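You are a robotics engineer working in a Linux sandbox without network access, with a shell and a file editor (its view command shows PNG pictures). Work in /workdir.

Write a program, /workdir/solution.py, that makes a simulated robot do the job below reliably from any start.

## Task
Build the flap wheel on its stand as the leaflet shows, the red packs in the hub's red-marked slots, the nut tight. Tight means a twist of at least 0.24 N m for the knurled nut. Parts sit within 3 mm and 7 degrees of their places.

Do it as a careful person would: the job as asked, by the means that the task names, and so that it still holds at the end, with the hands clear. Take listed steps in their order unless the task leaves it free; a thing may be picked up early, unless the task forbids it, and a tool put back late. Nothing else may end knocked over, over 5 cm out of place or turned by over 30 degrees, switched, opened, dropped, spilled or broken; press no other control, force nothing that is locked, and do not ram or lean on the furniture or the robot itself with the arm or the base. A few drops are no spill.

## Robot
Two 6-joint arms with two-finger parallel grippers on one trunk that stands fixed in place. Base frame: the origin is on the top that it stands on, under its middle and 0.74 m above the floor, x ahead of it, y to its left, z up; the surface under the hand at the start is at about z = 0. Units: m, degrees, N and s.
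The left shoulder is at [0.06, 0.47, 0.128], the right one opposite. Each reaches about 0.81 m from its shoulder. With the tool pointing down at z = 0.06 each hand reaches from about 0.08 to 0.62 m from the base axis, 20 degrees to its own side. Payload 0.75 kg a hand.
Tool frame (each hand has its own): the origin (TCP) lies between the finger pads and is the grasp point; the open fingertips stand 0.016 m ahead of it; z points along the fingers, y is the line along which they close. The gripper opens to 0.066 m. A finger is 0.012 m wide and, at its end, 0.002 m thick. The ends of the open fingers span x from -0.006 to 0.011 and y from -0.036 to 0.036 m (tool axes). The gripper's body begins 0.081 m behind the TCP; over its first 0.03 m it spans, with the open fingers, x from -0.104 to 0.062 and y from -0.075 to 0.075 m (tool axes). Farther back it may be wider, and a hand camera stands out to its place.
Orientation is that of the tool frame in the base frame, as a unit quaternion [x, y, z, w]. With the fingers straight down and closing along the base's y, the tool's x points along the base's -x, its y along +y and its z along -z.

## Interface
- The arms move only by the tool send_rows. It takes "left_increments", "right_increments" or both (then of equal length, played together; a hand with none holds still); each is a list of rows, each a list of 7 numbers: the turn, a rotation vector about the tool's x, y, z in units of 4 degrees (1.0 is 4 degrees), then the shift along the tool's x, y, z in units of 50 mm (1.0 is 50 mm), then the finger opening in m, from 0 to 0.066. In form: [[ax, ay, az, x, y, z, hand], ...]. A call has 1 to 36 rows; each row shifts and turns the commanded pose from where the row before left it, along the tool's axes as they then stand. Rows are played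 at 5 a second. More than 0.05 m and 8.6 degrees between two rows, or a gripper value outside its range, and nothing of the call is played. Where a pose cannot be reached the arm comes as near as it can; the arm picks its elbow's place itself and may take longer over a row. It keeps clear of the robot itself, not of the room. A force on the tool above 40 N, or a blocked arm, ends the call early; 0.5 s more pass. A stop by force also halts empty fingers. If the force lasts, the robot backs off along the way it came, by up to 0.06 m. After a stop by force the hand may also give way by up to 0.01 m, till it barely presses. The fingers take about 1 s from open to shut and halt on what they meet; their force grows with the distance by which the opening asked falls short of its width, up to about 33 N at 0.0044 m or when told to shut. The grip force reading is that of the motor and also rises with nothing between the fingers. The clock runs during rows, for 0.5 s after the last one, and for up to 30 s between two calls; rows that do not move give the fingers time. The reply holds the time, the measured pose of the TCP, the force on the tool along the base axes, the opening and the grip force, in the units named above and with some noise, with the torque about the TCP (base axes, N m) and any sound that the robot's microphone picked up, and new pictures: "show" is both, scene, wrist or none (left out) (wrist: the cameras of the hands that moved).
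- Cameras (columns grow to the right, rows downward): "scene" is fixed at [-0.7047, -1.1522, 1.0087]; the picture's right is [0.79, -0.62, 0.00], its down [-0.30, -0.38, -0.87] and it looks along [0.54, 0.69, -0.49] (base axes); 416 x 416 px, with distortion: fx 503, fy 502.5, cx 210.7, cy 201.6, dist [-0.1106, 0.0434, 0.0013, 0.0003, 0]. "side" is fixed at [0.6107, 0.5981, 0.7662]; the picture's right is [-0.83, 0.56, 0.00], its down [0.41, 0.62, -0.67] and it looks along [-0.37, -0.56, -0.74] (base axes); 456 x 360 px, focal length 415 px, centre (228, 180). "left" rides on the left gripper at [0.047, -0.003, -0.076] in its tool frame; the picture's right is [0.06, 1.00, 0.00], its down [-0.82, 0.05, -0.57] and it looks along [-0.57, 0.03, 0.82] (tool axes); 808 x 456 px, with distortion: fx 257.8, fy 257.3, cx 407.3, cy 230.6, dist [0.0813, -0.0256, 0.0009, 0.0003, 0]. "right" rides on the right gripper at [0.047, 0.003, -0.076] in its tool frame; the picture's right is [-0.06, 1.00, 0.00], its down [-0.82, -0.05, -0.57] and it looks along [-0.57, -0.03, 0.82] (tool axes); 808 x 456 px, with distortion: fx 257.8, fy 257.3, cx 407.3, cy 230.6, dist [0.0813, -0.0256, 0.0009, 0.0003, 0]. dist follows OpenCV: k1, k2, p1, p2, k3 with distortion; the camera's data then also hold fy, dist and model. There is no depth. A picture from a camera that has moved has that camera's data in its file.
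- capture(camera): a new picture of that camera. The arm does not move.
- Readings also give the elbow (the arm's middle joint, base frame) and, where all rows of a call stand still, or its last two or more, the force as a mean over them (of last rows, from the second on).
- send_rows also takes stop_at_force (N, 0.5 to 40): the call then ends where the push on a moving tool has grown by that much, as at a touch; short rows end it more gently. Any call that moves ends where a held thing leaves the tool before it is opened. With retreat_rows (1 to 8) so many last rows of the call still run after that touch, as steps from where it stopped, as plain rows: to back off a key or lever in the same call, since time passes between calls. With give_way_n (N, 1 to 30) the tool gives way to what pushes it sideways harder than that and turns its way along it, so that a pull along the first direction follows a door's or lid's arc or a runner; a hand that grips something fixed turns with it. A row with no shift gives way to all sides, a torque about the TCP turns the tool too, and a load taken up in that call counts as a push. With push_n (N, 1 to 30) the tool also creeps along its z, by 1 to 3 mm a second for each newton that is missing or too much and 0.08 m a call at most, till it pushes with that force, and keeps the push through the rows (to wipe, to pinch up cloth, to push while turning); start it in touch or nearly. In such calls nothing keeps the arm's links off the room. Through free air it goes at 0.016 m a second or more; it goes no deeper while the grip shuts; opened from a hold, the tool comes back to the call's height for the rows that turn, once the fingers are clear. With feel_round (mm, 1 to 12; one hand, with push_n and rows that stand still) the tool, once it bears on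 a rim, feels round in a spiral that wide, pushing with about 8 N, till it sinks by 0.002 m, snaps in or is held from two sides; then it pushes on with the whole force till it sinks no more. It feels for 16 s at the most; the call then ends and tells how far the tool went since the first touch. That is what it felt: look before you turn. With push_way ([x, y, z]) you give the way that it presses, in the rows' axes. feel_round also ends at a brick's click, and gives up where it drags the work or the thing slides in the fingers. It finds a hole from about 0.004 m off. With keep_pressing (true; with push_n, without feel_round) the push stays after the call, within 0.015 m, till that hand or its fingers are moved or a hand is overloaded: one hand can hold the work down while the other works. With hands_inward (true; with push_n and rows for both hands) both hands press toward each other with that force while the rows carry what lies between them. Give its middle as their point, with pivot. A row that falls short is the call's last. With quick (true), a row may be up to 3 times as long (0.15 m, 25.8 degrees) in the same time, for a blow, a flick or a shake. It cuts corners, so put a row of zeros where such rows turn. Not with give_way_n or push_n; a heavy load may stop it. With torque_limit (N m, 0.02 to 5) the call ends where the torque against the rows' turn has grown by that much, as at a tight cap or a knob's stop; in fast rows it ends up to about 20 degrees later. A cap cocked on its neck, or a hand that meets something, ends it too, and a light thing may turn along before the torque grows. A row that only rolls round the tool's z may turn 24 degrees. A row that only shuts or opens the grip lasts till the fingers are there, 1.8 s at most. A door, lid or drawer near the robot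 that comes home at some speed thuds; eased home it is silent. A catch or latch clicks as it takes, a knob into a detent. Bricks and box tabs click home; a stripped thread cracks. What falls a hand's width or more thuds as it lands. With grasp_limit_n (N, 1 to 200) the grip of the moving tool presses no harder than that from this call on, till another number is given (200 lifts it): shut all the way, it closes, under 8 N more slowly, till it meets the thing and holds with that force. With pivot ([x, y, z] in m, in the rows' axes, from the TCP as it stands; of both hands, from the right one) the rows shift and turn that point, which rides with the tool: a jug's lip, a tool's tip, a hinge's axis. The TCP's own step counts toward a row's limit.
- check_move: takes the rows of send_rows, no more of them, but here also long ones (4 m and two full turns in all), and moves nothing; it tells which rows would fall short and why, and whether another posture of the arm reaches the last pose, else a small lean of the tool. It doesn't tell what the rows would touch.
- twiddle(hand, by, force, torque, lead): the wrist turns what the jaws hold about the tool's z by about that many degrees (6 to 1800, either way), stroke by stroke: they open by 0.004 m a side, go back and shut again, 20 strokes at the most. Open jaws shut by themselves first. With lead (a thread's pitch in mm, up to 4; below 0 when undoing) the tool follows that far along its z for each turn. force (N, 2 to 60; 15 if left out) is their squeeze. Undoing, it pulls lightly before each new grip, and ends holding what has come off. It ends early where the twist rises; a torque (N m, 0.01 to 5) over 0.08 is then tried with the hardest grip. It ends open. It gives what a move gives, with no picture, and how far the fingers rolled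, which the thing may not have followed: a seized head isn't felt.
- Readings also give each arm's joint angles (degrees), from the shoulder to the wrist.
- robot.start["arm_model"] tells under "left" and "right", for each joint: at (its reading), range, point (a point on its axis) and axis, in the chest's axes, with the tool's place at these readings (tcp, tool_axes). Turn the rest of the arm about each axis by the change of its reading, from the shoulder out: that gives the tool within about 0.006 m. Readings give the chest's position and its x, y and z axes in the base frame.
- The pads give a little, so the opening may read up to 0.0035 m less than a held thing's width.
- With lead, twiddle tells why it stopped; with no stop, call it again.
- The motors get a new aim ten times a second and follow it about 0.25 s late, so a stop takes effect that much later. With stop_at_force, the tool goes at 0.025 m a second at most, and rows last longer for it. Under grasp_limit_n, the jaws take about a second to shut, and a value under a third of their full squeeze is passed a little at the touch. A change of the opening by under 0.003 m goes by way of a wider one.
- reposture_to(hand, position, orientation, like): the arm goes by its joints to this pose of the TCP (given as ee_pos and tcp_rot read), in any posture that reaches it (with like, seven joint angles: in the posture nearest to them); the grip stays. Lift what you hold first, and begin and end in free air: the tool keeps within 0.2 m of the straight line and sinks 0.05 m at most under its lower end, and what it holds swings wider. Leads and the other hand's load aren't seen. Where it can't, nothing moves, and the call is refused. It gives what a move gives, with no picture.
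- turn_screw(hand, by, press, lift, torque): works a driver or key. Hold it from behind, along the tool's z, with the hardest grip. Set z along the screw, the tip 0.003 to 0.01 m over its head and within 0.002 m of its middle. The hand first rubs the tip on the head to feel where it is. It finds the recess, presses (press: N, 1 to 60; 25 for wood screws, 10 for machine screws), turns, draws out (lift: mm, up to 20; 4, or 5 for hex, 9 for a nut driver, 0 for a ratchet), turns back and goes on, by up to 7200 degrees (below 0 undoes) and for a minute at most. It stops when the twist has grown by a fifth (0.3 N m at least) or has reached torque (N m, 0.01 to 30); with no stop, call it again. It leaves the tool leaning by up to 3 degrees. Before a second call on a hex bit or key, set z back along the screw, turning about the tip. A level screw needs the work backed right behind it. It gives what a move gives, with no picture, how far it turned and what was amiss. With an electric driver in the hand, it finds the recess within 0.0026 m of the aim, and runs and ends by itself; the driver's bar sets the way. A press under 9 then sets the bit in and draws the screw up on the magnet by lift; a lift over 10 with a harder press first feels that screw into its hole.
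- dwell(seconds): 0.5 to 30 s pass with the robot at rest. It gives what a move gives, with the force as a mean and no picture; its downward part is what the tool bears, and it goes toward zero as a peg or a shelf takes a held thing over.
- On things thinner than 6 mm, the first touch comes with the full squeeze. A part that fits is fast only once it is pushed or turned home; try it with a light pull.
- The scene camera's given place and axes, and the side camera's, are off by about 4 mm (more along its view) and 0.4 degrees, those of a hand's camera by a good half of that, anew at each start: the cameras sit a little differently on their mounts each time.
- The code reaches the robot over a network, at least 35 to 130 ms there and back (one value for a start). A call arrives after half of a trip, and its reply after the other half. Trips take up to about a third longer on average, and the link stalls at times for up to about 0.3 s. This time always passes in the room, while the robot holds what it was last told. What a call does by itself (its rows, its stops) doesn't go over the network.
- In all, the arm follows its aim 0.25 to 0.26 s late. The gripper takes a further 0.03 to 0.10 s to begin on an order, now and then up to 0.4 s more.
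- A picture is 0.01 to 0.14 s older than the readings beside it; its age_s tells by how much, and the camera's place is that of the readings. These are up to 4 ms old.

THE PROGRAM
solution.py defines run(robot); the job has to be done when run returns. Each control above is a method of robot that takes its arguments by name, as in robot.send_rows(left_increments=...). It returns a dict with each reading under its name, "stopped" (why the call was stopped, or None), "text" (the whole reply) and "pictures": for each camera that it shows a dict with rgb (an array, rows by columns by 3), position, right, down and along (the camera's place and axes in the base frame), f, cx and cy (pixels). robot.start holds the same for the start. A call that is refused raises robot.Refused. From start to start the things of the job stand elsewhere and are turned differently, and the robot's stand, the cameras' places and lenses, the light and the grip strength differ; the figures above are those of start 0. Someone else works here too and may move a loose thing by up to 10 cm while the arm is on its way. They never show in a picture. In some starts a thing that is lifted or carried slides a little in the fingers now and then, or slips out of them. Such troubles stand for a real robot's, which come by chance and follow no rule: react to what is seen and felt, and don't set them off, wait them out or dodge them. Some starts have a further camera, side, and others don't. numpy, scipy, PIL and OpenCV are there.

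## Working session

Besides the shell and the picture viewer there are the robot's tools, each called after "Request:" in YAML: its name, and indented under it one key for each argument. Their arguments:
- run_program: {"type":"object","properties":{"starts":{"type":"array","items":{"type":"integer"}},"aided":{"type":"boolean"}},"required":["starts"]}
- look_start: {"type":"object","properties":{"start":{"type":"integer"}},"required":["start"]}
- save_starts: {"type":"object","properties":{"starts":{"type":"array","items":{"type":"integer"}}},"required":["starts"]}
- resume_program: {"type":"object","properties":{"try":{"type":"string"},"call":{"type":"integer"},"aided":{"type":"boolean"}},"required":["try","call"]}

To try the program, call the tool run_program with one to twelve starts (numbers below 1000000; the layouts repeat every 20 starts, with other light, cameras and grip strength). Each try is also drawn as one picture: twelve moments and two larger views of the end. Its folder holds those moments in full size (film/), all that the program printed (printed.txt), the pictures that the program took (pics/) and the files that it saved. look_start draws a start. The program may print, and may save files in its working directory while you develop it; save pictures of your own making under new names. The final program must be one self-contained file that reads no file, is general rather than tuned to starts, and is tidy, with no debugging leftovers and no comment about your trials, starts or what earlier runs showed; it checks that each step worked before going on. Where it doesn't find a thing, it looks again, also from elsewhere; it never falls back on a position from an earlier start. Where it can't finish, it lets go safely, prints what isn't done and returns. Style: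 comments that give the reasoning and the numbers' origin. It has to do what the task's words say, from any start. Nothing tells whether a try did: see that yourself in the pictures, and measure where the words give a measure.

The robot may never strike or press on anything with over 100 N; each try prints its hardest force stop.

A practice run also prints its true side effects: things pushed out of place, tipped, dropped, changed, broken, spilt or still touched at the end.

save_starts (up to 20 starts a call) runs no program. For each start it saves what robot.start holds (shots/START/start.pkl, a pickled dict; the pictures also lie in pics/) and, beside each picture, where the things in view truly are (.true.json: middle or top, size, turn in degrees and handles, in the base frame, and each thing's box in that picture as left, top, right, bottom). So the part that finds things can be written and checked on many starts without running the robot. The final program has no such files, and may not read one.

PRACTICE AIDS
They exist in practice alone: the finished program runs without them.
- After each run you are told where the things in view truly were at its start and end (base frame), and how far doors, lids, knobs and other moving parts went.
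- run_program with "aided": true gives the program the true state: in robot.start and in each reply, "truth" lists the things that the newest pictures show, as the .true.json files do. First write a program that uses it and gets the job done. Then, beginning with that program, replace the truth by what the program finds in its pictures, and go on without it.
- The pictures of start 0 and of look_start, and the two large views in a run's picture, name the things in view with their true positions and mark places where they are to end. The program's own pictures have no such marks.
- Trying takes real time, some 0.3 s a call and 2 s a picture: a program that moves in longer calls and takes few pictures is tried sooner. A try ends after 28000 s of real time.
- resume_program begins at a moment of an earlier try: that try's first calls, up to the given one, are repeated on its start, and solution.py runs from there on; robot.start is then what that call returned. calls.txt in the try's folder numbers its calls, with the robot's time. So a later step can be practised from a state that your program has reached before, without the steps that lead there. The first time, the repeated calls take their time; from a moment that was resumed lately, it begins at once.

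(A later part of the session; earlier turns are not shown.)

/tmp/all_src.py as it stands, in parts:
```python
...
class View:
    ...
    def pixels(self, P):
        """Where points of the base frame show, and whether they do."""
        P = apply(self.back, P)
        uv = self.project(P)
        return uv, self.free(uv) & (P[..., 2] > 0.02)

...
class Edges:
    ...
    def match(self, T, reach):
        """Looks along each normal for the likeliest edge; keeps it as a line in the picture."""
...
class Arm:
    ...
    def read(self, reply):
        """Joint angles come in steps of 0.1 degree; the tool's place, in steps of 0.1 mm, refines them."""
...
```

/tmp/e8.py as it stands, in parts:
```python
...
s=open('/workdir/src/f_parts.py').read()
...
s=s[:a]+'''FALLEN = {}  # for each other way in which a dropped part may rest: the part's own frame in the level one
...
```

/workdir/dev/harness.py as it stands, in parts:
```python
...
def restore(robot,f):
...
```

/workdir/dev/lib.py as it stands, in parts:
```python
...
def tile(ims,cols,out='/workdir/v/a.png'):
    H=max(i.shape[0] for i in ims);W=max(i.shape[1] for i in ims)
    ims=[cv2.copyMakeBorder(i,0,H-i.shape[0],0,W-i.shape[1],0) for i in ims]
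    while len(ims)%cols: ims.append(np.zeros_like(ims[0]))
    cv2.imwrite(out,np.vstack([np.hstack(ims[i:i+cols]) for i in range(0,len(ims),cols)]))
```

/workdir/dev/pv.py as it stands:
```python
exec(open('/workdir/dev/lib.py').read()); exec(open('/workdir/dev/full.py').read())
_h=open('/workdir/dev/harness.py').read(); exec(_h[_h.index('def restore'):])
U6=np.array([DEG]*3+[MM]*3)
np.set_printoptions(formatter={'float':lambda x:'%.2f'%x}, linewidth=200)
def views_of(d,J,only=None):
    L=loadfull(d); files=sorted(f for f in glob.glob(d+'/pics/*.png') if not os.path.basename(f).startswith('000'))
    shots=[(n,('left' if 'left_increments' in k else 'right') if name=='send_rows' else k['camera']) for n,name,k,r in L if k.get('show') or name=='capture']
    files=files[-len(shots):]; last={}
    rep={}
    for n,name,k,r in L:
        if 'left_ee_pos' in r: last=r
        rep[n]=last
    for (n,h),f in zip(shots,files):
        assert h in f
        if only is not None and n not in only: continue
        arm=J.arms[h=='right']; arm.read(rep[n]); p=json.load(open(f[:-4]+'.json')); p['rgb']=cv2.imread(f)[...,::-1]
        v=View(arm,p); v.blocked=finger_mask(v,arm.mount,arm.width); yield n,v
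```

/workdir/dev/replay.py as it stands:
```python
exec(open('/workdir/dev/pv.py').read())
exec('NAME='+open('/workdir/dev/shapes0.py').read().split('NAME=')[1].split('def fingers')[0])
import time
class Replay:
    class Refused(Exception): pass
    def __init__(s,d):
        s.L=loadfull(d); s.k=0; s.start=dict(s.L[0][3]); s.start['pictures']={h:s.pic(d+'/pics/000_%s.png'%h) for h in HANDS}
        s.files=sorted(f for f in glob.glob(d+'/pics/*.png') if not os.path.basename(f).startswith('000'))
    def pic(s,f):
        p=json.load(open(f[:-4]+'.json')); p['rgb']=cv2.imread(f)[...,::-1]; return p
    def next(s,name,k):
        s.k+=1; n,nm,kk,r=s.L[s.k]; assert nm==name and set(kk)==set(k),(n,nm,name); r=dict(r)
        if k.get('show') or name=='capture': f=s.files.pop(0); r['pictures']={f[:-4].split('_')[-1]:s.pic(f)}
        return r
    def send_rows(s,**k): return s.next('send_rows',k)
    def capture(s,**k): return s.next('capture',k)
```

```bash
cd /workdir; for s in 1 4; do echo "== $s"; grep "STAGED\|review lost\|TROUBLE\|PUT\|PICK\|measure" runs/031_start$s/notes.txt | sed 's/array//g' | cut -c1-125 | head -62; done
```

```text
== 1
[22] STAGED on-edge spacer [10.50 22.50]
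[22] PICK left spacer [6.53 -4.52] pitch 49
[23] measure spacer q0.68 [-0.01 0.05 0.00 0.80 -0.64 -0.96]
[28] PUT on-edge spacer [10.50 22.50]
[33] measure on-edge spacer q0.72 [-0.00 0.06 -0.07 0.01 0.07 -0.93]
[33] STAGED on-edge nut [19.50 -9.00]
[33] PICK left nut [35.88 -8.19] pitch 54
[34] measure nut q0.61 [0.02 0.01 -0.00 -0.63 1.44 0.04]
[38] PUT on-edge nut [19.50 -9.00]
[43] measure on-edge nut q0.27 [-0.00 -0.00 0.81 -2.47 10.04 -0.02]
[43] STAGED on-edge cover [31.50 30.00]
[43] PICK left cover [33.36 31.42] pitch 49
[45] measure cover q0.69 [0.02 0.18 0.00 0.49 1.08 0.66]
[50] PUT on-edge cover [31.50 30.00]
[51] TROUBLE the on-edge cover has slipped out of the fingers
[53] STAGED on-edge flange [22.50 30.00]
[53] PICK left flange [19.68 37.19] pitch 49
[54] measure flange q0.67 [-0.02 -0.02 0.00 0.79 0.87 0.61]
[55] TROUBLE a pose was out of reach
[56] STAGED root-up red [31.50 30.00]
[56] PICK left red [28.54 43.27] pitch 54
[57] measure red q0.55 [0.03 -0.02 0.51 0.32 0.97 1.13]
[62] PUT root-up red [31.50 30.00]
[67] measure root-up red NONE
[67] TROUBLE the root-up red does not stand where it was put
[68] STAGED root-down green [31.50 -30.00]
[68] PICK right green [32.12 -22.16] pitch 44
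[70] measure green q0.70 [-0.02 0.01 0.34 0.42 0.19 0.56]
[78] PUT root-down green [31.50 -30.00]
[83] measure root-down green q0.54 [0.01 -0.04 -0.48 -0.01 -0.38 0.73]
[83] STAGED all
[87] review lost ['root-up red', 'green'] [('cover', ([31.64, 34.31, 0.00]), 0), ('on-edge spacer', ([10.42, 22.40, 0.00]), 0
[90] review lost ['root-up red', 'green'] []
[94] review lost ['root-up red'] [('root-down green', ([31.63, -30.03, 0.00]), 0)]
[115] review lost ['root-up red'] []
[115] PICK right root-down green [31.63 -30.03] pitch 36
[116] measure root-down green q0.58 [0.00 -0.03 -0.08 0.19 0.09 0.33]
[121] PUT root-down green [21.09 -3.56]
[126] measure green q0.62 [-0.02 -0.03 1.23 0.34 -0.41 0.35]
[126] PICK left on-edge nut [25.30 13.96] pitch 41
[128] measure on-edge nut q0.31 [-0.00 0.00 4.52 4.97 -8.13 -3.63]
[133] TROUBLE the jaws closed to 0 mm on the on-edge nut
[138] review lost ['root-up red'] [('on-edge nut', ([26.57, 16.17, 0.94]), 0)]
[138] PICK left on-edge spacer [10.42 22.40] pitch 41
[139] measure on-edge spacer q0.70 [0.00 -0.05 1.76 -0.35 0.28 -0.58]
[143] PUT on-edge spacer [11.61 9.86]
[148] measure spacer q0.63 [0.01 -0.04 0.00 -1.96 -0.15 0.03]
[148] PICK left on-edge nut [26.57 16.17] pitch 41
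[149] measure on-edge nut q0.34 [0.00 -0.00 -3.58 3.69 3.03 0.02]
[154] TROUBLE the jaws closed to 0 mm on the on-edge nut
[159] review lost ['root-up red'] [('on-edge nut', ([25.33, 4.89, 0.94]), 0)]
[159] PICK left on-edge nut [25.33 4.89] pitch 41
[160] measure on-edge nut q0.34 [0.00 0.01 -13.20 2.70 2.03 -0.11]
[164] TROUBLE the jaws closed to 0 mm on the on-edge nut
[192] review lost ['on-edge nut'] [('root-up red', ([31.67, 29.87, 0.49]), 14)]
[213] review lost [] [('nut', ([19.20, -9.77, 0.00]), 0)]
[213] PICK left root-up red [31.67 29.87] pitch 36
[214] measure root-up red NONE
[214] TROUBLE the root-up red is not where it was
[239] review lost ['root-up red'] []
[260] review lost ['root-up red'] []
[260] PICK left flange [19.64 37.30] pitch 0
== 4
[22] STAGED on-edge spacer [45.00 -34.50]
[22] PICK right spacer [33.54 -22.49] pitch 49
[23] measure spacer q0.66 [0.00 -0.06 -0.00 -0.82 0.63 0.37]
[27] TROUBLE the spacer has slipped out of the fingers
[29] STAGED on-edge nut [42.00 34.50]
[29] PICK left nut [29.69 -13.10] pitch 54
[31] measure nut q0.52 [0.01 0.01 0.00 -0.34 1.17 -0.03]
[39] PUT on-edge nut [42.00 34.50]
[44] measure on-edge nut q0.27 [0.00 0.01 -0.64 -0.04 5.13 0.03]
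[44] STAGED on-edge cover [37.50 25.50]
[44] PICK left cover [8.19 11.35] pitch 49
[45] measure cover q0.72 [-0.04 0.05 0.00 -0.06 0.79 -0.35]
[50] PUT on-edge cover [37.50 25.50]
[55] measure on-edge cover NONE
[55] TROUBLE the on-edge cover does not stand where it was put
[56] STAGED on-edge flange [37.50 25.50]
[56] PICK left flange [22.05 -22.19] pitch 49
[57] measure flange q0.73 [-0.02 -0.08 0.00 -0.86 -0.22 0.29]
[64] PUT on-edge flange [37.50 25.50]
[66] TROUBLE the on-edge flange has slipped out of the fingers
[68] STAGED root-up red [19.50 -21.00]
[68] PICK right red [5.31 -7.19] pitch 54
[70] measure red q0.65 [0.05 -0.03 -0.25 -0.94 0.24 1.26]
[80] PUT root-up red [19.50 -21.00]
[85] measure root-up red NONE
[85] TROUBLE the root-up red does not stand where it was put
[86] STAGED root-down green [15.00 -22.50]
[86] PICK right green [4.60 -25.93] pitch 54
[87] measure green q0.59 [-0.01 -0.04 -0.29 -0.36 0.73 0.06]
[91] PUT root-down green [15.00 -22.50]
[96] measure root-down green q0.55 [0.00 0.02 -0.27 -0.23 0.67 0.54]
[96] STAGED all
[99] review lost ['on-edge cover', 'root-up red', 'nut', 'green'] [('on-edge spacer', ([28.56, -7.48, 0.94]), 0), ('on-edge f
[103] review lost ['root-up red', 'nut', 'green'] [('cover', ([36.70, 27.92, 0.00]), 0)]
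[107] review lost ['root-up red', 'nut'] [('root-down green', ([14.97, -22.38, 0.00]), 0)]
[111] review lost ['root-up red', 'nut'] []
[132] review lost ['root-up red'] [('on-edge nut', ([19.58, -4.36, 0.94]), 0)]
[132] PICK right root-down green [14.97 -22.38] pitch 36
[133] measure root-down green q0.55 [-0.00 -0.02 -0.23 0.74 0.47 0.42]
[139] PUT root-down green [46.41 -36.94]
[145] measure green q0.58 [-0.01 -0.02 -0.85 0.29 0.15 0.35]
[145] PICK right on-edge spacer [28.56 -7.48] pitch 0
[146] measure on-edge spacer NONE
[146] TROUBLE the on-edge spacer is not where it was
[150] review lost [] [('flat red', ([21.17, -18.05, 0.01]), 3), ('on-edge spacer', ([20.36, -0.36, 0.94]), 0)]
[150] PICK right flat red [21.17 -18.05] pitch 36
[151] measure flat red q0.75 [0.03 0.01 0.44 -0.01 -0.55 -0.11]
[157] PUT flat red [11.01 -25.25]
[162] measure red NONE
[162] TROUBLE the red does not stand where it was put
[166] review lost [] [('flat red', ([11.87, -24.49, 0.00]), 0)]
[166] PICK right flat red [11.87 -24.49] pitch 36
[167] measure flat red q0.72 [-0.02 -0.03 0.17 -0.21 0.72 0.73]
[171] PUT flat red [34.18 -16.02]
[176] measure red q0.73 [0.01 -0.03 0.50 -0.01 0.09 0.44]
[176] TROUBLE no hand can take the flange
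[202] review lost ['on-edge flange'] []
[223] review lost ['on-edge flange'] []
[223] TROUBLE the flange is nowhere to be seen
[246] review lost ['on-edge flange'] []
[267] review lost ['on-edge flange'] []
[267] TROUBLE the flange is nowhere to be seen
```

```bash
cd /workdir && cat > dev/t37.py <<'EOF'
exec(open('/workdir/dev/replay.py').read())
ims=[]
for d,f,n,c in (('031_start1','0214',214,(.318,.295,.03)),('031_start1','0214',67,(.315,.30,.03)),('031_start4','0146',85,(.195,-.21,.02)),('031_start4','0146',162,(.11,-.25,.02)),('031_start4','0146',55,(.375,.255,.02)),('031_start4','0146',97,(.306,-.188,.012))):
    d='/workdir/runs/'+d; J=restore(None,d+'/state_trouble_%s.pkl'%f)
    for m,v in views_of(d,J,range(n,n+4)):
        uv,seen=v.pixels(np.array(c))
        if seen:
            im=cv2.getRectSubPix(v.rgb[...,::-1].copy(),(260,200),tuple(map(float,uv))); ims.append(cv2.resize(im,None,fx=1.3,fy=1.3,interpolation=cv2.INTER_CUBIC)); break
tile(ims,3)
EOF
python3 dev/t37.py 2>&1 | tail -3
python3 - <<'EOF'
import glob,re,collections
R=collections.defaultdict(list)
for f in glob.glob('/workdir/runs/0[123][0-9]_start*/notes.txt'):
    if int(f.split('/')[-2][:3])<19: continue
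    q=None
    for l in open(f):
        m=re.match(r'\[\d+\] measure (.*) q([\d.]+)',l)
        if m: q=(m[1],float(m[2]))
        elif 'held q' in l and q: R[q[0]].append(q[1]); q=None
        elif 'TROUBLE' in l: q=None
for k,v in R.items(): print(k,len(v),sorted(v)[:4])
EOF
```

```text
flange 36 [0.53, 0.59, 0.59, 0.6]
hub 26 [0.64, 0.67, 0.7, 0.71]
red 90 [0.55, 0.55, 0.55, 0.56]
fallen red 5 [0.62, 0.69, 0.69, 0.73]
green 78 [0.51, 0.52, 0.54, 0.54]
cover 19 [0.68, 0.69, 0.69, 0.7]
spacer 20 [0.63, 0.67, 0.67, 0.68]
nut 20 [0.47, 0.48, 0.5, 0.52]
flat green 10 [0.64, 0.68, 0.69, 0.71]
flat red 12 [0.64, 0.68, 0.7, 0.72]
root-down green 2 [0.55, 0.58]
on-edge spacer 1 [0.7]
```

View /workdir/v/a.png

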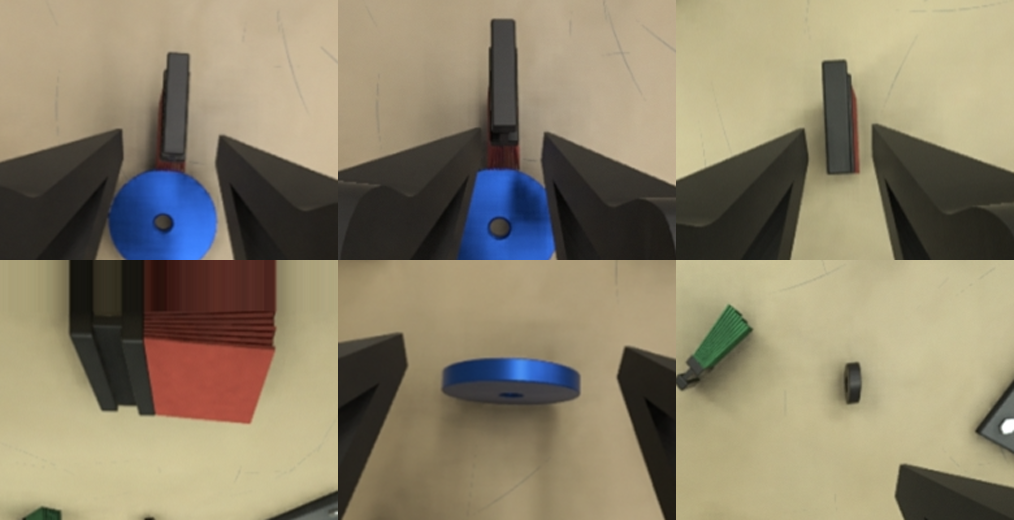

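```bash
cd /workdir && wc -l src/*.py dev/*.py | tail -60 && cat src/f_parts.py
```

```text
    80 dev/harness.py
    15 dev/hooks.py
    25 dev/kin0.py
    23 dev/lib.py
    17 dev/mont.py
     8 dev/plot.py
    17 dev/pv.py
    21 dev/reg.py
    16 dev/replay.py
     6 dev/run1.py
    19 dev/run2.py
    23 dev/run3.py
     8 dev/run4.py
    32 dev/run5.py
    23 dev/run6.py
     6 dev/run_survey.py
    19 dev/servo_run.py
    61 dev/shapes0.py
    11 dev/sum.py
    19 dev/survey_run.py
    20 dev/sv.py
     9 dev/t1.py
    31 dev/t10.py
    23 dev/t11.py
    20 dev/t12.py
    14 dev/t13.py
     9 dev/t14.py
    21 dev/t15.py
    10 dev/t16.py
    10 dev/t17.py
     9 dev/t18.py
    26 dev/t19.py
    12 dev/t2.py
    22 dev/t20.py
    27 dev/t21.py
    26 dev/t22.py
    28 dev/t23.py
    15 dev/t24.py
    11 dev/t25.py
    19 dev/t26.py
    10 dev/t27.py
     9 dev/t27b.py
     9 dev/t28.py
    17 dev/t29.py
     7 dev/t3.py
    23 dev/t30.py
    18 dev/t31.py
    14 dev/t32.py
    22 dev/t33.py
    14 dev/t34.py
    11 dev/t35.py
    24 dev/t36.py
     9 dev/t37.py
    40 dev/t4.py
    29 dev/t5.py
    18 dev/t6.py
    16 dev/t7.py
    31 dev/t8.py
     1 dev/t9.py
  3439 total
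# ---------------------------------------------------------------- the parts
# Sizes are those of the parts' visible edges, measured in close pictures from several sides.
# Each frame has its origin in the middle of the underside.

STUD_TOP, SQUARE_TOP = 105 * MM, 72 * MM
PLATE_TOP = 9.4 * MM
HUB_HEIGHT, PACK_HEIGHT = 36 * MM, 35 * MM
PACK_RADIUS = 43.65 * MM  # a pack's middle from the spindle, with its root centred in the T-slot
SEAT = dict(flange=30 * MM, hub=38 * MM, red=38 * MM, green=38 * MM, cover=74 * MM, spacer=82 * MM, nut=90 * MM)
HEIGHT = dict(flange=8 * MM, hub=HUB_HEIGHT, red=PACK_HEIGHT, green=PACK_HEIGHT, cover=8 * MM, spacer=8 * MM,
              nut=17 * MM)
WIDTH = dict(flange=58 * MM, hub=55 * MM, red=12 * MM, green=12 * MM, cover=58 * MM, spacer=26 * MM, nut=34 * MM)
ALIKE = dict(hub=4, flange=24, cover=24, spacer=24, nut=24)  # poses in a full turn that look the same
PACKS = ("red", "green")
CROSSWISE = dict.fromkeys(PACKS, 56 * MM)  # the width along x rather than y
PAINT = dict(red=RED, green=GREEN, cover=BLUE)  # all else is grey, from black to white
# Where the middle of the fingertips goes. Packs are held by the flaps, so far out that the fingers
# fit between two neighbours; flat parts as low as is safe.
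TIP_AT = dict(red=(5, 0, 14), green=(5, 0, 14), hub=(0, 0, 13), flange=(0, 0, 1.3), cover=(0, 0, 1.3),
              spacer=(0, 0, 1.3), nut=(0, 0, 2.5))
ROOT = np.array([-25.1, 0, 0]) * MM  # the middle of the lower end of a pack's root
STEPS = ["flange", "hub"] + ["red"] * 4 + ["green"] * 4 + ["cover", "spacer", "nut"]  # the leaflet's order


def stand_shape():
    s = Shape(3 * MM)
    s.prism(box(-49.8, 49.8, -74.75, 74.75) * MM, 0, 9.4 * MM, DARK)
    s.outline(box(-44.9, -32.6, -45.4, 45.4) * MM, 9.4 * MM, LIGHT)  # the label
    for x, y in box(-37.0, 37.0, -62.15, 62.15):
        s.prism(ring(4.97, 6, (x, y)) * MM, 9.4 * MM, 13.2 * MM, LIGHT, rims=(False, True), sides=False)
    s.prism(ring(19.65) * MM, 9.4 * MM, 29 * MM, smooth=True)
    s.prism(box(-6.5, 6.5, -6.5, 6.5) * MM, 29 * MM, 69.6 * MM)
    s.spacing = 2 * MM
    s.prism(ring(3.87, 24) * MM, 69.6 * MM, 102.5 * MM, smooth=True, rims=(False, False))
    s.prism(ring(3.0, 12) * MM, 102.5 * MM, 104.6 * MM, sides=False, rims=(False, True))
    return s.done()


def hub_shape():
    s = Shape(1.6 * MM)
    s.prism(ring(27.65, 64) * MM, 0, HUB_HEIGHT, smooth=True, skip=range(7, 64, 8))
    s.outline(box(-6.95, 6.95, -6.95, 6.95) * MM, HUB_HEIGHT)
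    slot = np.array([(27.5, 2.2), (22.47, 2.2), (22.47, 4.55), (14.57, 4.55)]) * MM
    for k in range(8):
        s.outline(turned(np.vstack([slot, slot[::-1] * (1, -1)]), k * np.pi / 4), HUB_HEIGHT, closed=False)
    for k in range(4):
        s.outline(turned(box(8.55, 13.75, -3.95, 3.95) * MM, k * np.pi / 2), HUB_HEIGHT, RED)
    return s.done()


def pack_shape(colour):
    """Along x: the root, its neck, the clamp, and the flaps."""
    s = Shape(1.5 * MM)
    s.prism(box(-28.15, -22.1, -3.7, 3.7) * MM, 0, PACK_HEIGHT, DARK, fine=(1, 3))
    s.prism(box(-22.1, -13.9, -1.45, 1.45) * MM, 0, PACK_HEIGHT, DARK, skip=(1, 3), sides=False)
    s.prism(box(-13.9, -7.6, -4.85, 4.85) * MM, 0, PACK_HEIGHT, DARK, fine=(1, 3))
    s.spacing = 0.5 * MM
    s.outline(np.array([(-7.6, 4.4), (-7.6, -4.4)]) * MM, PACK_HEIGHT, colour, closed=False)
    s.spacing = 2.5 * MM
    s.prism(np.array([(-7.6, -4.6), (27.9, -7.45), (27.9, 7.45), (-7.6, 4.6)]) * MM, 0, PACK_HEIGHT, colour,
            skip=(3,), fine=(1,))
    return s.done()


def disc_shape(radius, hole, height, cue=ANY, steel=False, chamfer=0.0):
    """Sizes in mm. A steel disc's side mirrors the table, so that only its top shows.

    On a dull one, the hole shows by where its chamfers end and the light comes through.
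    """
    s = Shape(1.5 * MM)
    s.bore = hole * MM
    s.prism(ring(radius * MM), 0, height * MM, cue, smooth=True, rims=(not steel, True), sides=not steel)
    corners = ring(hole * MM, 24)
    for z, cap in ((height - chamfer, UP), (chamfer, -UP))[:2 if chamfer else 1]:
        for a, b in zip(corners, np.roll(corners, -1, 0)):
            wall = -np.r_[unit(a + b), 0]
            s.edge(np.r_[a, z * MM], np.r_[b, z * MM], cap, wall, -cap - wall)
    return s.done()


def finger_shape(opening):
    """The straight edges of both fingers, in the tool's frame: tip, inner back edge, outer front edge."""
    s = Shape(1.7 * MM)
    for side in (-1, 1):
        for a, b, inward in (((6.5, 0, 16), (0.3, 0, 16), (0, 1, -1)),
                             ((-2.4, 0.26, 13.3), (-17.5, 4.41, -28.2), (1, 1, 0)),
                             ((8.7, 3.5, 13.6), (15.8, 18.0, -21.2), (-1, -1, 0))):
            a, b = ((np.array(p) * MM + (0, opening / 2, 0)) * (1, side, 1) for p in (a, b))
            s.edge(a, b, -UP, -UP, np.array(inward) * (1, side, 1), DARK)
    return s.done()


# Corners of the convex pieces that make up a finger's outline, in mm from the middle of its pad.
FINGER_PIECES = [[(8.3, 0, 16), (8.3, 2.6, 16), (-1.5, 0, 16), (-30, 7.8, -62), (20, 26, -42), (20, 5, -42)],
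                 [(x, y, z) for x, z in ((15.5, -24), (21, -31), (27, -44), (29, -54), (0, -70), (-25, -70))
                  for y in (4.5, 27 if z > -60 else 40)]]

SHAPES = dict(stand=stand_shape(), hub=hub_shape(), red=pack_shape(RED), green=pack_shape(GREEN),
              flange=disc_shape(28.75, 10.95, 8, steel=True), cover=disc_shape(28.8, 5.7, 8, BLUE),
              spacer=disc_shape(12.8, 4.8, 8, chamfer=0.8), nut=disc_shape(16.0, 4.4, 17, steel=True))
FALLEN = {}  # for each other way in which a dropped part may rest: the part's own frame in the level one


def add_fallen(how, name, shape, rot, lift, width, tip):
    """Enters such a way as a kind of part. Its x runs along the part's axis, so a turn about y stands it up."""
    kind = f"{how} {name}"
    FALLEN[kind] = pose(rot, lift * MM * UP - rot @ UP * HEIGHT[name] / 2)
    shape = SHAPES[kind] = shape.moved(FALLEN[kind])
    shape.cue[shape.cue == DARK] = ANY  # it may rest on the stand's plate, which is darker still
    HEIGHT[kind], WIDTH[kind], CROSSWISE[kind], TIP_AT[kind] = shape.height, width * MM, HEIGHT[name], (0, 0, tip)
    if name in PAINT:
        PAINT[kind] = PAINT[name]


def add_all_fallen():
    forward, backward = turn((0, 90 * DEG, 0)), turn((0, -90 * DEG, 0))
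    sideways = turn((3.55 * DEG, 0, 0)) @ np.roll(np.eye(3), 1, 0)  # on the clamp and the end of the flaps
    for name in PACKS:
        add_fallen("flat", name, SHAPES[name], sideways, 5.7, 56, 1.5)
        add_fallen("root-up", name, SHAPES[name], forward, 27.9, 12, 19)
        add_fallen("root-down", name, SHAPES[name], backward, 28.15, 14, 32)
    for name in ("flange", "cover", "spacer", "nut"):
        radius = SHAPES[name].radius / MM
        shape = disc_shape(radius, SHAPES[name].bore / MM, HEIGHT[name] / MM, PAINT.get(name, ANY), chamfer=0.1)
        add_fallen("on-edge", name, shape, forward, radius, WIDTH[name] / MM, radius - 7)


add_all_fallen()


def finger_mask(view, mount, opening):
    mask = np.zeros(view.blocked.shape, np.uint8)
    for side in (-1, 1):
        for piece in FINGER_PIECES:
            P = apply(inv(mount), (np.array(piece) * MM + (0, opening / 2, 0)) * (1, side, 1))
            cv2.fillConvexPoly(mask, cv2.convexHull(np.rint(view.project(P)).astype(np.int32)), 1)
    return cv2.dilate(mask, np.ones((7, 7), np.uint8)) > 0


def find_mount(view, told, opening):
    """The camera's true place on the hand, from the fingers in its picture. The told one is some mm off."""
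    shape, T = finger_shape(opening), inv(told)
    shifts = lattice((9 * MM, 1.5 * MM), (9 * MM, 1.5 * MM), (18 * MM, 2 * MM))
    best = shifts[scan(Edges(view, shape, T), T, shifts, 2.5).argmax()]
    fit = Fit(lambda x: [(view, shape, inv(nudge(x)) @ T)], [0.2 * DEG] * 3 + [2 * MM, 2 * MM, 4 * MM],
              (8, 5, 3, 2, 1.5), np.r_[0, 0, 0, -best])
    return inv(fit.poses[0]), fit.quality[0]
```

```bash
cd /workdir && cat src/h_see.py
```

```text
# ---------------------------------------------------------------- finding things

CELL = 3 * MM
# The bench top within the arms' reach, as a map whose first index runs along x.
MAP = lattice((0.39, CELL), (0.66, CELL)).reshape(261, 441, 2) + (0.33, 0)


def table_tint(views):
    """The bench's tint to one camera, and whether the bench is so bright to it that it may show as white."""
    bench = lattice((0.18, 0.01), (0.3, 0.01), None) + (0.27, 0, 0)
    colours = np.vstack([view.colours(uv[seen]) for view in views for uv, seen in [view.pixels(bench)] if seen.any()])
    green = np.median(colours[:, 1])
    return np.median(tint(colours[(colours.max(1) < CLIPPED) & (colours[:, 1] > 0.7 * green)]), 0), green > 225


def paint_map(views, paint, z):
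    """For each cell, the share of the views in which a point at height z has this colour."""
    P = np.dstack([MAP, np.full(MAP.shape[:2], z)]).astype(np.float32)
    hits, seen = np.sum([view.shows(P, paint) for view in views], 0)
    return (hits / (seen + 0.2)).astype(np.float32)


def rim_map(views, radius, z):
    """For each cell, how well the edges at height z run round it in a circle; this needs no colours."""
    P = np.dstack([MAP, np.full(MAP.shape[:2], z)]).astype(np.float32)
    edges, count = 0, 0.5
    for view in views:
        uv, seen = view.pixels(P)
        flat = view.colours(uv)
        slope = (cv2.Sobel(flat, -1, 0, 1) + 1j * cv2.Sobel(flat, -1, 1, 0)) / (8 * (25 + flat.mean(2)))[..., None]
        doubled = (slope ** 2).sum(2)  # with its angle doubled, a step up counts like a step down
        seen = cv2.erode(seen.astype(np.uint8), np.ones((3, 3))) * (0.3 / np.linalg.norm(P - view.eye, axis=2)) ** 3
        edges, count = edges + seen * doubled / (np.abs(doubled) + 0.06 ** 2), count + seen
    half = int(radius / CELL) + 2
    cells = lattice((half, 1), (half, 1)).reshape(2 * half + 1, -1, 2) @ (1, 1j)
    band = np.exp(-(np.abs(cells) - radius / CELL) ** 2 / 0.7 ** 2)
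    circle = band / band.sum() * np.exp(2j * np.angle(cells))
    return sum(cv2.filter2D(part(edges / count), -1, part(circle), borderType=0) for part in (np.real, np.imag))


def spots(share, outline, rim, yaws, count, bonus=0.0):
    """The places and headings at which an outline is best filled, and a rim round it is not."""
    half = int((np.linalg.norm(outline, axis=1).max() + rim) / CELL) + 1
    cells = lattice((half, 1), (half, 1)).reshape(2 * half + 1, -1, 2) * CELL
    out = unit(np.roll(outline, -1, 0) - outline) @ [[0, -1], [1, 0]]
    scores = []
    for yaw in yaws:
        beyond = (turned(cells, -yaw) @ out.T - (out * outline).sum(1)).max(2)
        inner, outer = beyond < 0, (beyond > 0) & (beyond < rim)
        scores.append(cv2.filter2D(share, -1, inner / inner.sum() - outer / outer.sum(), borderType=0))
    best, which = np.max(scores, 0) + bonus, np.argmax(scores, 0)
    found = []
    for _ in range(count):
        i, j = np.unravel_index(best.argmax(), best.shape)
        found.append((best[i, j], shift(*MAP[i, j], 0) @ spin(yaws[which[i, j]])))
        best[np.linalg.norm(MAP - MAP[i, j], axis=2) < 25 * MM] = -1
    return found


def covered(things, margin):
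    """The cells of the map on which these things stand."""
    mask = np.zeros(MAP.shape[:2], np.uint8)
    for thing in things:
        cells = (thing.points[:, :2] - MAP[0, 0]) / CELL
        cv2.fillConvexPoly(mask, cv2.convexHull(np.rint(cells[:, ::-1]).astype(np.int32)), 1)
    return cv2.distanceTransform(1 - mask, cv2.DIST_L2, 3) * CELL <= margin


def in_sight(views, shape, T, others=(), most=4):
    """The views that show a thing best: nearly whole, and from near."""
    worth = []
    for view in views:
        seen = view.back @ T
        points = len(Edges(view, shape, seen, [(thing.shape, view.back @ thing.T) for thing in others]))
        share = view.pixels(apply(T, shape.P))[1].mean()
        worth.append(points * share ** 2 / np.linalg.norm(seen[:3, 3]) if share > 0.4 and points > 12 else 0)
    return [views[i] for i in np.argsort(worth)[::-1][:most] if worth[i] > 0.25 * max(worth)]


def lock_on_stand(view, T, wide):
    """The stand's fit to one view; wide, while the arm's pose is still some degrees in doubt."""
    shape = SHAPES["stand"]
    if wide:
        starts = []
        for flip in (0, np.pi):
            near, = seek([view], shape, T @ spin(flip), lattice(None, None, (12 * DEG, 6 * DEG)),
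                         lattice((44 * MM, 4 * MM), (44 * MM, 4 * MM), (10 * MM, 10 * MM)), 3)
            starts += seek([view], shape, near, lattice((4 * DEG, 4 * DEG), (4 * DEG, 4 * DEG), (3 * DEG, 3 * DEG)),
                           lattice((9 * MM, 3 * MM), (9 * MM, 3 * MM), (12 * MM, 6 * MM)), 2, keep=2)
    else:
        starts = seek([view], shape, T, lattice(None, None, None), lattice((12 * MM, 2 * MM), (12 * MM, 2 * MM), None), 2)
    fits = [fit_pose([view], shape, start, [3 * DEG] * 3 + [10 * MM] * 3, (), (6, 4, 3, 2, 1.5)) for start in starts]
    return best_of(fits)


class Sighting:
    """A thing's pose as one camera saw it, with weights for the six numbers of a miss."""

    def __init__(self, view, thing, fit):
        self.view, self.thing, self.seen = view, thing, fit.poses[0]
        self.used = slice(6 - len(fit.cov), 6)
        # No fit is trusted beyond the lens data and the camera's mount: 0.15 degrees, 0.5 mm.
        floor = np.diag(np.repeat([0.15 * DEG, 0.5 * MM], 3)[self.used] ** 2)
        self.weights = np.linalg.inv(np.linalg.cholesky(fit.cov + floor))


# How far an arm may be off. The hand is told to lie some mm out of place but some degrees askew, so the
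# wrist's joints get most. After the six joints: the foot's tilt and shift, and the camera's turn on the hand.
SPREAD = np.r_[np.array([0.8, 0.5, 0.5, 2.5, 2.5, 2.5, 0.4, 0.4, 0.0]) * DEG, [3 * MM] * 3, [0.2 * DEG] * 3]


def calibrate(arms, views, sightings):
    """Finds the arms' errors, and the things' places on the table, that bear out all sightings."""
    things = list(dict.fromkeys(s.thing for s in sightings))
    starts = [level(thing.T) for thing in things]
    views = list(dict.fromkeys(s.view for s in sightings)), views

    def take(x, some):
        for arm, errors in zip(arms, x[:30].reshape(2, 15)):
            arm.errors, scaled = errors, errors * SPREAD
            foot = shift(*arm.chain.shoulder[:2], 0)
            arm.offsets, arm.base = scaled[:6], foot @ nudge(scaled[6:12]) @ inv(foot)
            arm.mount = pose(turn(scaled[12:])) @ arm.first_mount  # about the TCP, which the fingers have fixed
        for thing, start, (dx, dy, yaw) in zip(things, starts, x[30:].reshape(-1, 3)):
            thing.T = start @ shift(dx * 0.01, dy * 0.01, 0) @ spin(yaw * 2 * DEG)
        for view in some:
            view.update()

    def misses(x):
        take(x, views[0])
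        return np.concatenate([s.weights @ gap(s.seen, s.view.back @ s.thing.T)[s.used] for s in sightings]
                              + [x[:30], x[30:] / 10])

    x = np.r_[arms[0].errors, arms[1].errors, np.zeros(3 * len(things))]
    result = least_squares(misses, x, loss="soft_l1", f_scale=2, max_nfev=8)
    take(result.x, views[1])
    return np.sqrt(np.mean(result.fun ** 2))


def find_stand(arms, views, robot_parts):
    """Finds the stand and, by its sight from all sides, the joints' offsets."""
    share = paint_map(views, GREY, PLATE_TOP) * ~covered(robot_parts, 30 * MM)
    for _, T in spots(share, box(-50, 50, -75, 75) * MM, 25 * MM, np.arange(-90, 90, 6) * DEG, 6):
        stand, sightings = Thing("stand", T), []
        for view in in_sight(views, stand.shape, T, most=len(views)):
            known = any(s.view.arm is view.arm for s in sightings)
            fit = lock_on_stand(view, stand.T, not known)
            if known and fit.overall < 0.6:
                fit = lock_on_stand(view, stand.T, True)
            if fit.overall > 0.6 and len(fit.edges[0]) > 120:  # true fits reach 0.7 to 0.9, false ones 0.45
                stand.T = stand.T if sightings else fit.T
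                sightings.append(Sighting(view, stand, fit))
                calibrate(arms, views, sightings)
        if all(sum(s.view.arm is arm for s in sightings) >= 2 for arm in arms):
            return stand, sightings
    return None, []


def find_leaflet(arms, views, robot_parts):
    """Where the leaflet stands, no view sees the table. Each camera's colours are tried alone, too."""
    shape, fits = SHAPES["leaflet"], []
    for some in [views] + [[view for view in views if view.arm is arm] for arm in arms]:
        hidden = np.clip(1 - 3 * paint_map(some, TABLE, 0), 0, 1) * paint_map(some, GREY, 10 * MM)
        hidden *= ~covered(robot_parts, 30 * MM)
        for _, T in spots(hidden, box(0, 0.1, -0.211, 0.211), 30 * MM, np.arange(-45, 46, 3) * DEG, 3):
            T, = seek(views, shape, T, lattice(None, None, (2 * DEG, 2 * DEG)),
                      lattice((20 * MM, 4 * MM), (30 * MM, 5 * MM), None), 3)
            fits.append(fit_pose(views, shape, T, [0, 0, 2 * DEG, 10 * MM, 10 * MM, 0], (), (8, 5, 3)))
        best = best_of(fits)
        if best.overall > 0.4:
            break
    return Thing("leaflet", best.T), best.overall


def find_bins(views):
    """The yellow bin, as a block of its height on what is yellow both low down and higher up."""
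    yellow = np.minimum(paint_map(views, YELLOW, 10 * MM), paint_map(views, YELLOW, 70 * MM)) > 0.4
    yellow = cv2.morphologyEx(yellow.astype(np.uint8), cv2.MORPH_OPEN, np.ones((5, 5), np.uint8))
    count, labels = cv2.connectedComponents(cv2.dilate(yellow, np.ones((25, 25), np.uint8)))
    bins = []
    for k in range(1, count):
        points = MAP[(labels == k) & (yellow > 0)].astype(np.float32)
        middle, size, angle = cv2.minAreaRect(points)
        shape = block_shape((box(-1, 1, -1, 1) * size / 2, 0.13))
        bins.append(Thing("bin", shift(*middle, 0) @ spin(angle * DEG), shape))
    return bins


def paint_share(views, kind, T):
    """How much of a part shows in a colour that it may have. Steel and holes may show the table's."""
    name = name_of(kind)
    if kind in PACKS:  # the top of the flaps; neighbours in the wheel hide the rest
        P = lattice((15 * MM, 5 * MM), (3 * MM, 3 * MM), None) + (10 * MM, 0, PACK_HEIGHT - 2 * MM)
    elif name in PACKS:
        P = lattice((12 * MM, 6 * MM), None, (12 * MM, 6 * MM)) + (12 * MM, 0, PACK_HEIGHT / 2)
    else:
        P = np.c_[ring(SHAPES[name].radius * 0.72, 16), np.full(16, HEIGHT[name])]
    P, paints = apply(T @ FALLEN.get(kind, np.eye(4)), P), [PAINT[kind]] if kind in PAINT else [GREY, TABLE]
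    hits, seen = np.sum([view.shows(P, *paints) for view in views], (0, 2))
    return (hits + 0.5) / (seen + 0.5)


def lock_on_part(views, kind, T, others, doubt, turns=None):
    """The fit of a part that rests level within `doubt` of T."""
    shape = SHAPES[kind]
    if turns is None:
        turns = {1: np.arange(0, 360, 15), 4: np.arange(0, 90, 9), 24: [0]}[ALIKE.get(kind, 1)]
    step = max(doubt / 6, 1.5 * MM)
    keep = 6 if kind in FALLEN else 2  # seen from the side, the flaps are a square that fits four ways
    starts = seek(views, shape, T, np.outer(turns, UP * DEG), lattice((doubt, step), (doubt, step), None), 2, keep)
    sigma = [0, 0, 8 * DEG * (len(turns) > 1), 4 * MM, 4 * MM, 0]
    return best_of(fit_pose(views, shape, start, sigma, others, (4, 3, 2)) for start in starts)


def likely_places(views, kind, floor, area, count):
    """Level round parts are told mostly by their rim, as steel mirrors the table; all else by its colour."""
    paint, radius = PAINT.get(kind, GREY), SHAPES[kind].radius
    if kind in ALIKE:
        top = floor + HEIGHT[kind]
        share, rim = paint_map(views, paint, top) * area, rim_map(views, radius, top) * area
        return spots(share / 3, ring(radius, 16), 9 * MM, [0], count, 2 * rim / 3)
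    P = SHAPES[kind].P[(SHAPES[kind].cue == paint) | (paint == GREY)]
    height = P[:, 2].max() - 3 * MM if name_of(kind) in PACKS else HEIGHT[kind] * 0.7
    outline = box(-1, 1, -1, 1) * (np.ptp(P[:, :2], axis=0) / 2 - 1 * MM)
    return spots(paint_map(views, paint, floor + height) * area, outline, 9 * MM, np.arange(0, 180, 30) * DEG, count)


def candidates(views, kind, count, others, floor, area, aslant):
    """Parts of a kind that may rest at a height within an area of the map, as (worth, part)."""
    # What stands in front tells nothing, nor does a colour that a known part may have caused.
    known = [thing.points[(thing.points[:, 2] > floor + 5 * MM) | (PAINT.get(thing.kind) == PAINT.get(kind, GREY))]
             for thing in others if thing.kind not in MARGIN]
    rest = [view.without(known) for view in views]
    for score, T in likely_places(rest, kind, floor, area, count):
        T, near = raised(T, floor), [thing for thing in others if apart(thing.T, T) < thing.shape.radius + 0.15]
        best = in_sight(views, SHAPES[kind], T, near, 3)
        if score > 0.15 and best:
            fit = lock_on_part(best, kind, T, near, 9 * MM if kind in ALIKE else 18 * MM)
            if aslant and len(best) > 1:
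                leaning = lean_fit(best, kind, fit.T, near)
                if leaning.overall > fit.overall + 0.08 and Thing(kind, leaning.T).points[:, 2].min() > -3 * MM:
                    fit = leaning
            yield fit.overall * np.sqrt(score * paint_share(best, kind, fit.T)), Thing(kind, fit.T)


def lean_fit(views, kind, T, others):
    """The fit of a part that rests with one side on something."""
    starts = seek(views, SHAPES[kind], T, lattice((16 * DEG, 8 * DEG), (16 * DEG, 8 * DEG), None),
                  lattice((6 * MM, 3 * MM), (6 * MM, 3 * MM), (9 * MM, 3 * MM)), keep=2)
    sigma = [6 * DEG, 6 * DEG, 5 * DEG * (ALIKE.get(kind, 1) < 24), 3 * MM, 3 * MM, 3 * MM]
    return best_of(fit_pose(views, SHAPES[kind], start, sigma, others, (5, 3, 2)) for start in starts)


def find_parts(views, wanted, others, ledges=None, misled=(), least=0.2):
    """Looks for the wanted parts; the others are things that are known already.

    Ledges, as (height, area), are given where parts may have been dropped: those may also lie or lean.
    Misled lists what a hand went for in vain. A true part is worth 0.3 to 0.7, a chance likeness rarely 0.3.
    """
    floors, found = [(0.0, ~covered(others, 0))] + (ledges or []), []
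    for name in dict.fromkeys(wanted):
        for kind in [name] + [kind for kind in FALLEN if ledges and name_of(kind) == name]:
            for floor, area in floors:
                found += candidates(views, kind, wanted.count(name) + 2, others, floor, area, bool(ledges))
    found = [(worth * 0.7 ** sum(m.kind == part.kind and apart(m.T, part.T) < 8 * MM for m in misled), part)
             for worth, part in found]
    parts, wanted = [], list(wanted)
    for worth, part in sorted(found, key=lambda pair: -pair[0]):
        if part.name in wanted and worth > least and vacant(part, parts + others):
            parts.append(part)
            wanted.remove(part.name)
    return parts


def sight_parts(views, parts, others):
    """Each part's place in each view that shows it well, for the calibration."""
    sightings = []
    for part in parts:
        near = [thing for thing in others + parts
                if thing is not part and apart(thing.T, part.T) < thing.shape.radius + 0.1]
        for view in in_sight(views, part.shape, part.T, near, 6):
            T, = seek([view], part.shape, part.T, [UP * 0], lattice((9 * MM, 1.5 * MM), (9 * MM, 1.5 * MM), None))
            fit = fit_pose([view], part.shape, T, [0, 0, 0, 5 * MM, 5 * MM, 5 * MM], near, (3, 2, 1.5))
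            if fit.overall > 0.5:
                sightings.append(Sighting(view, part, fit))
    return sightings
```

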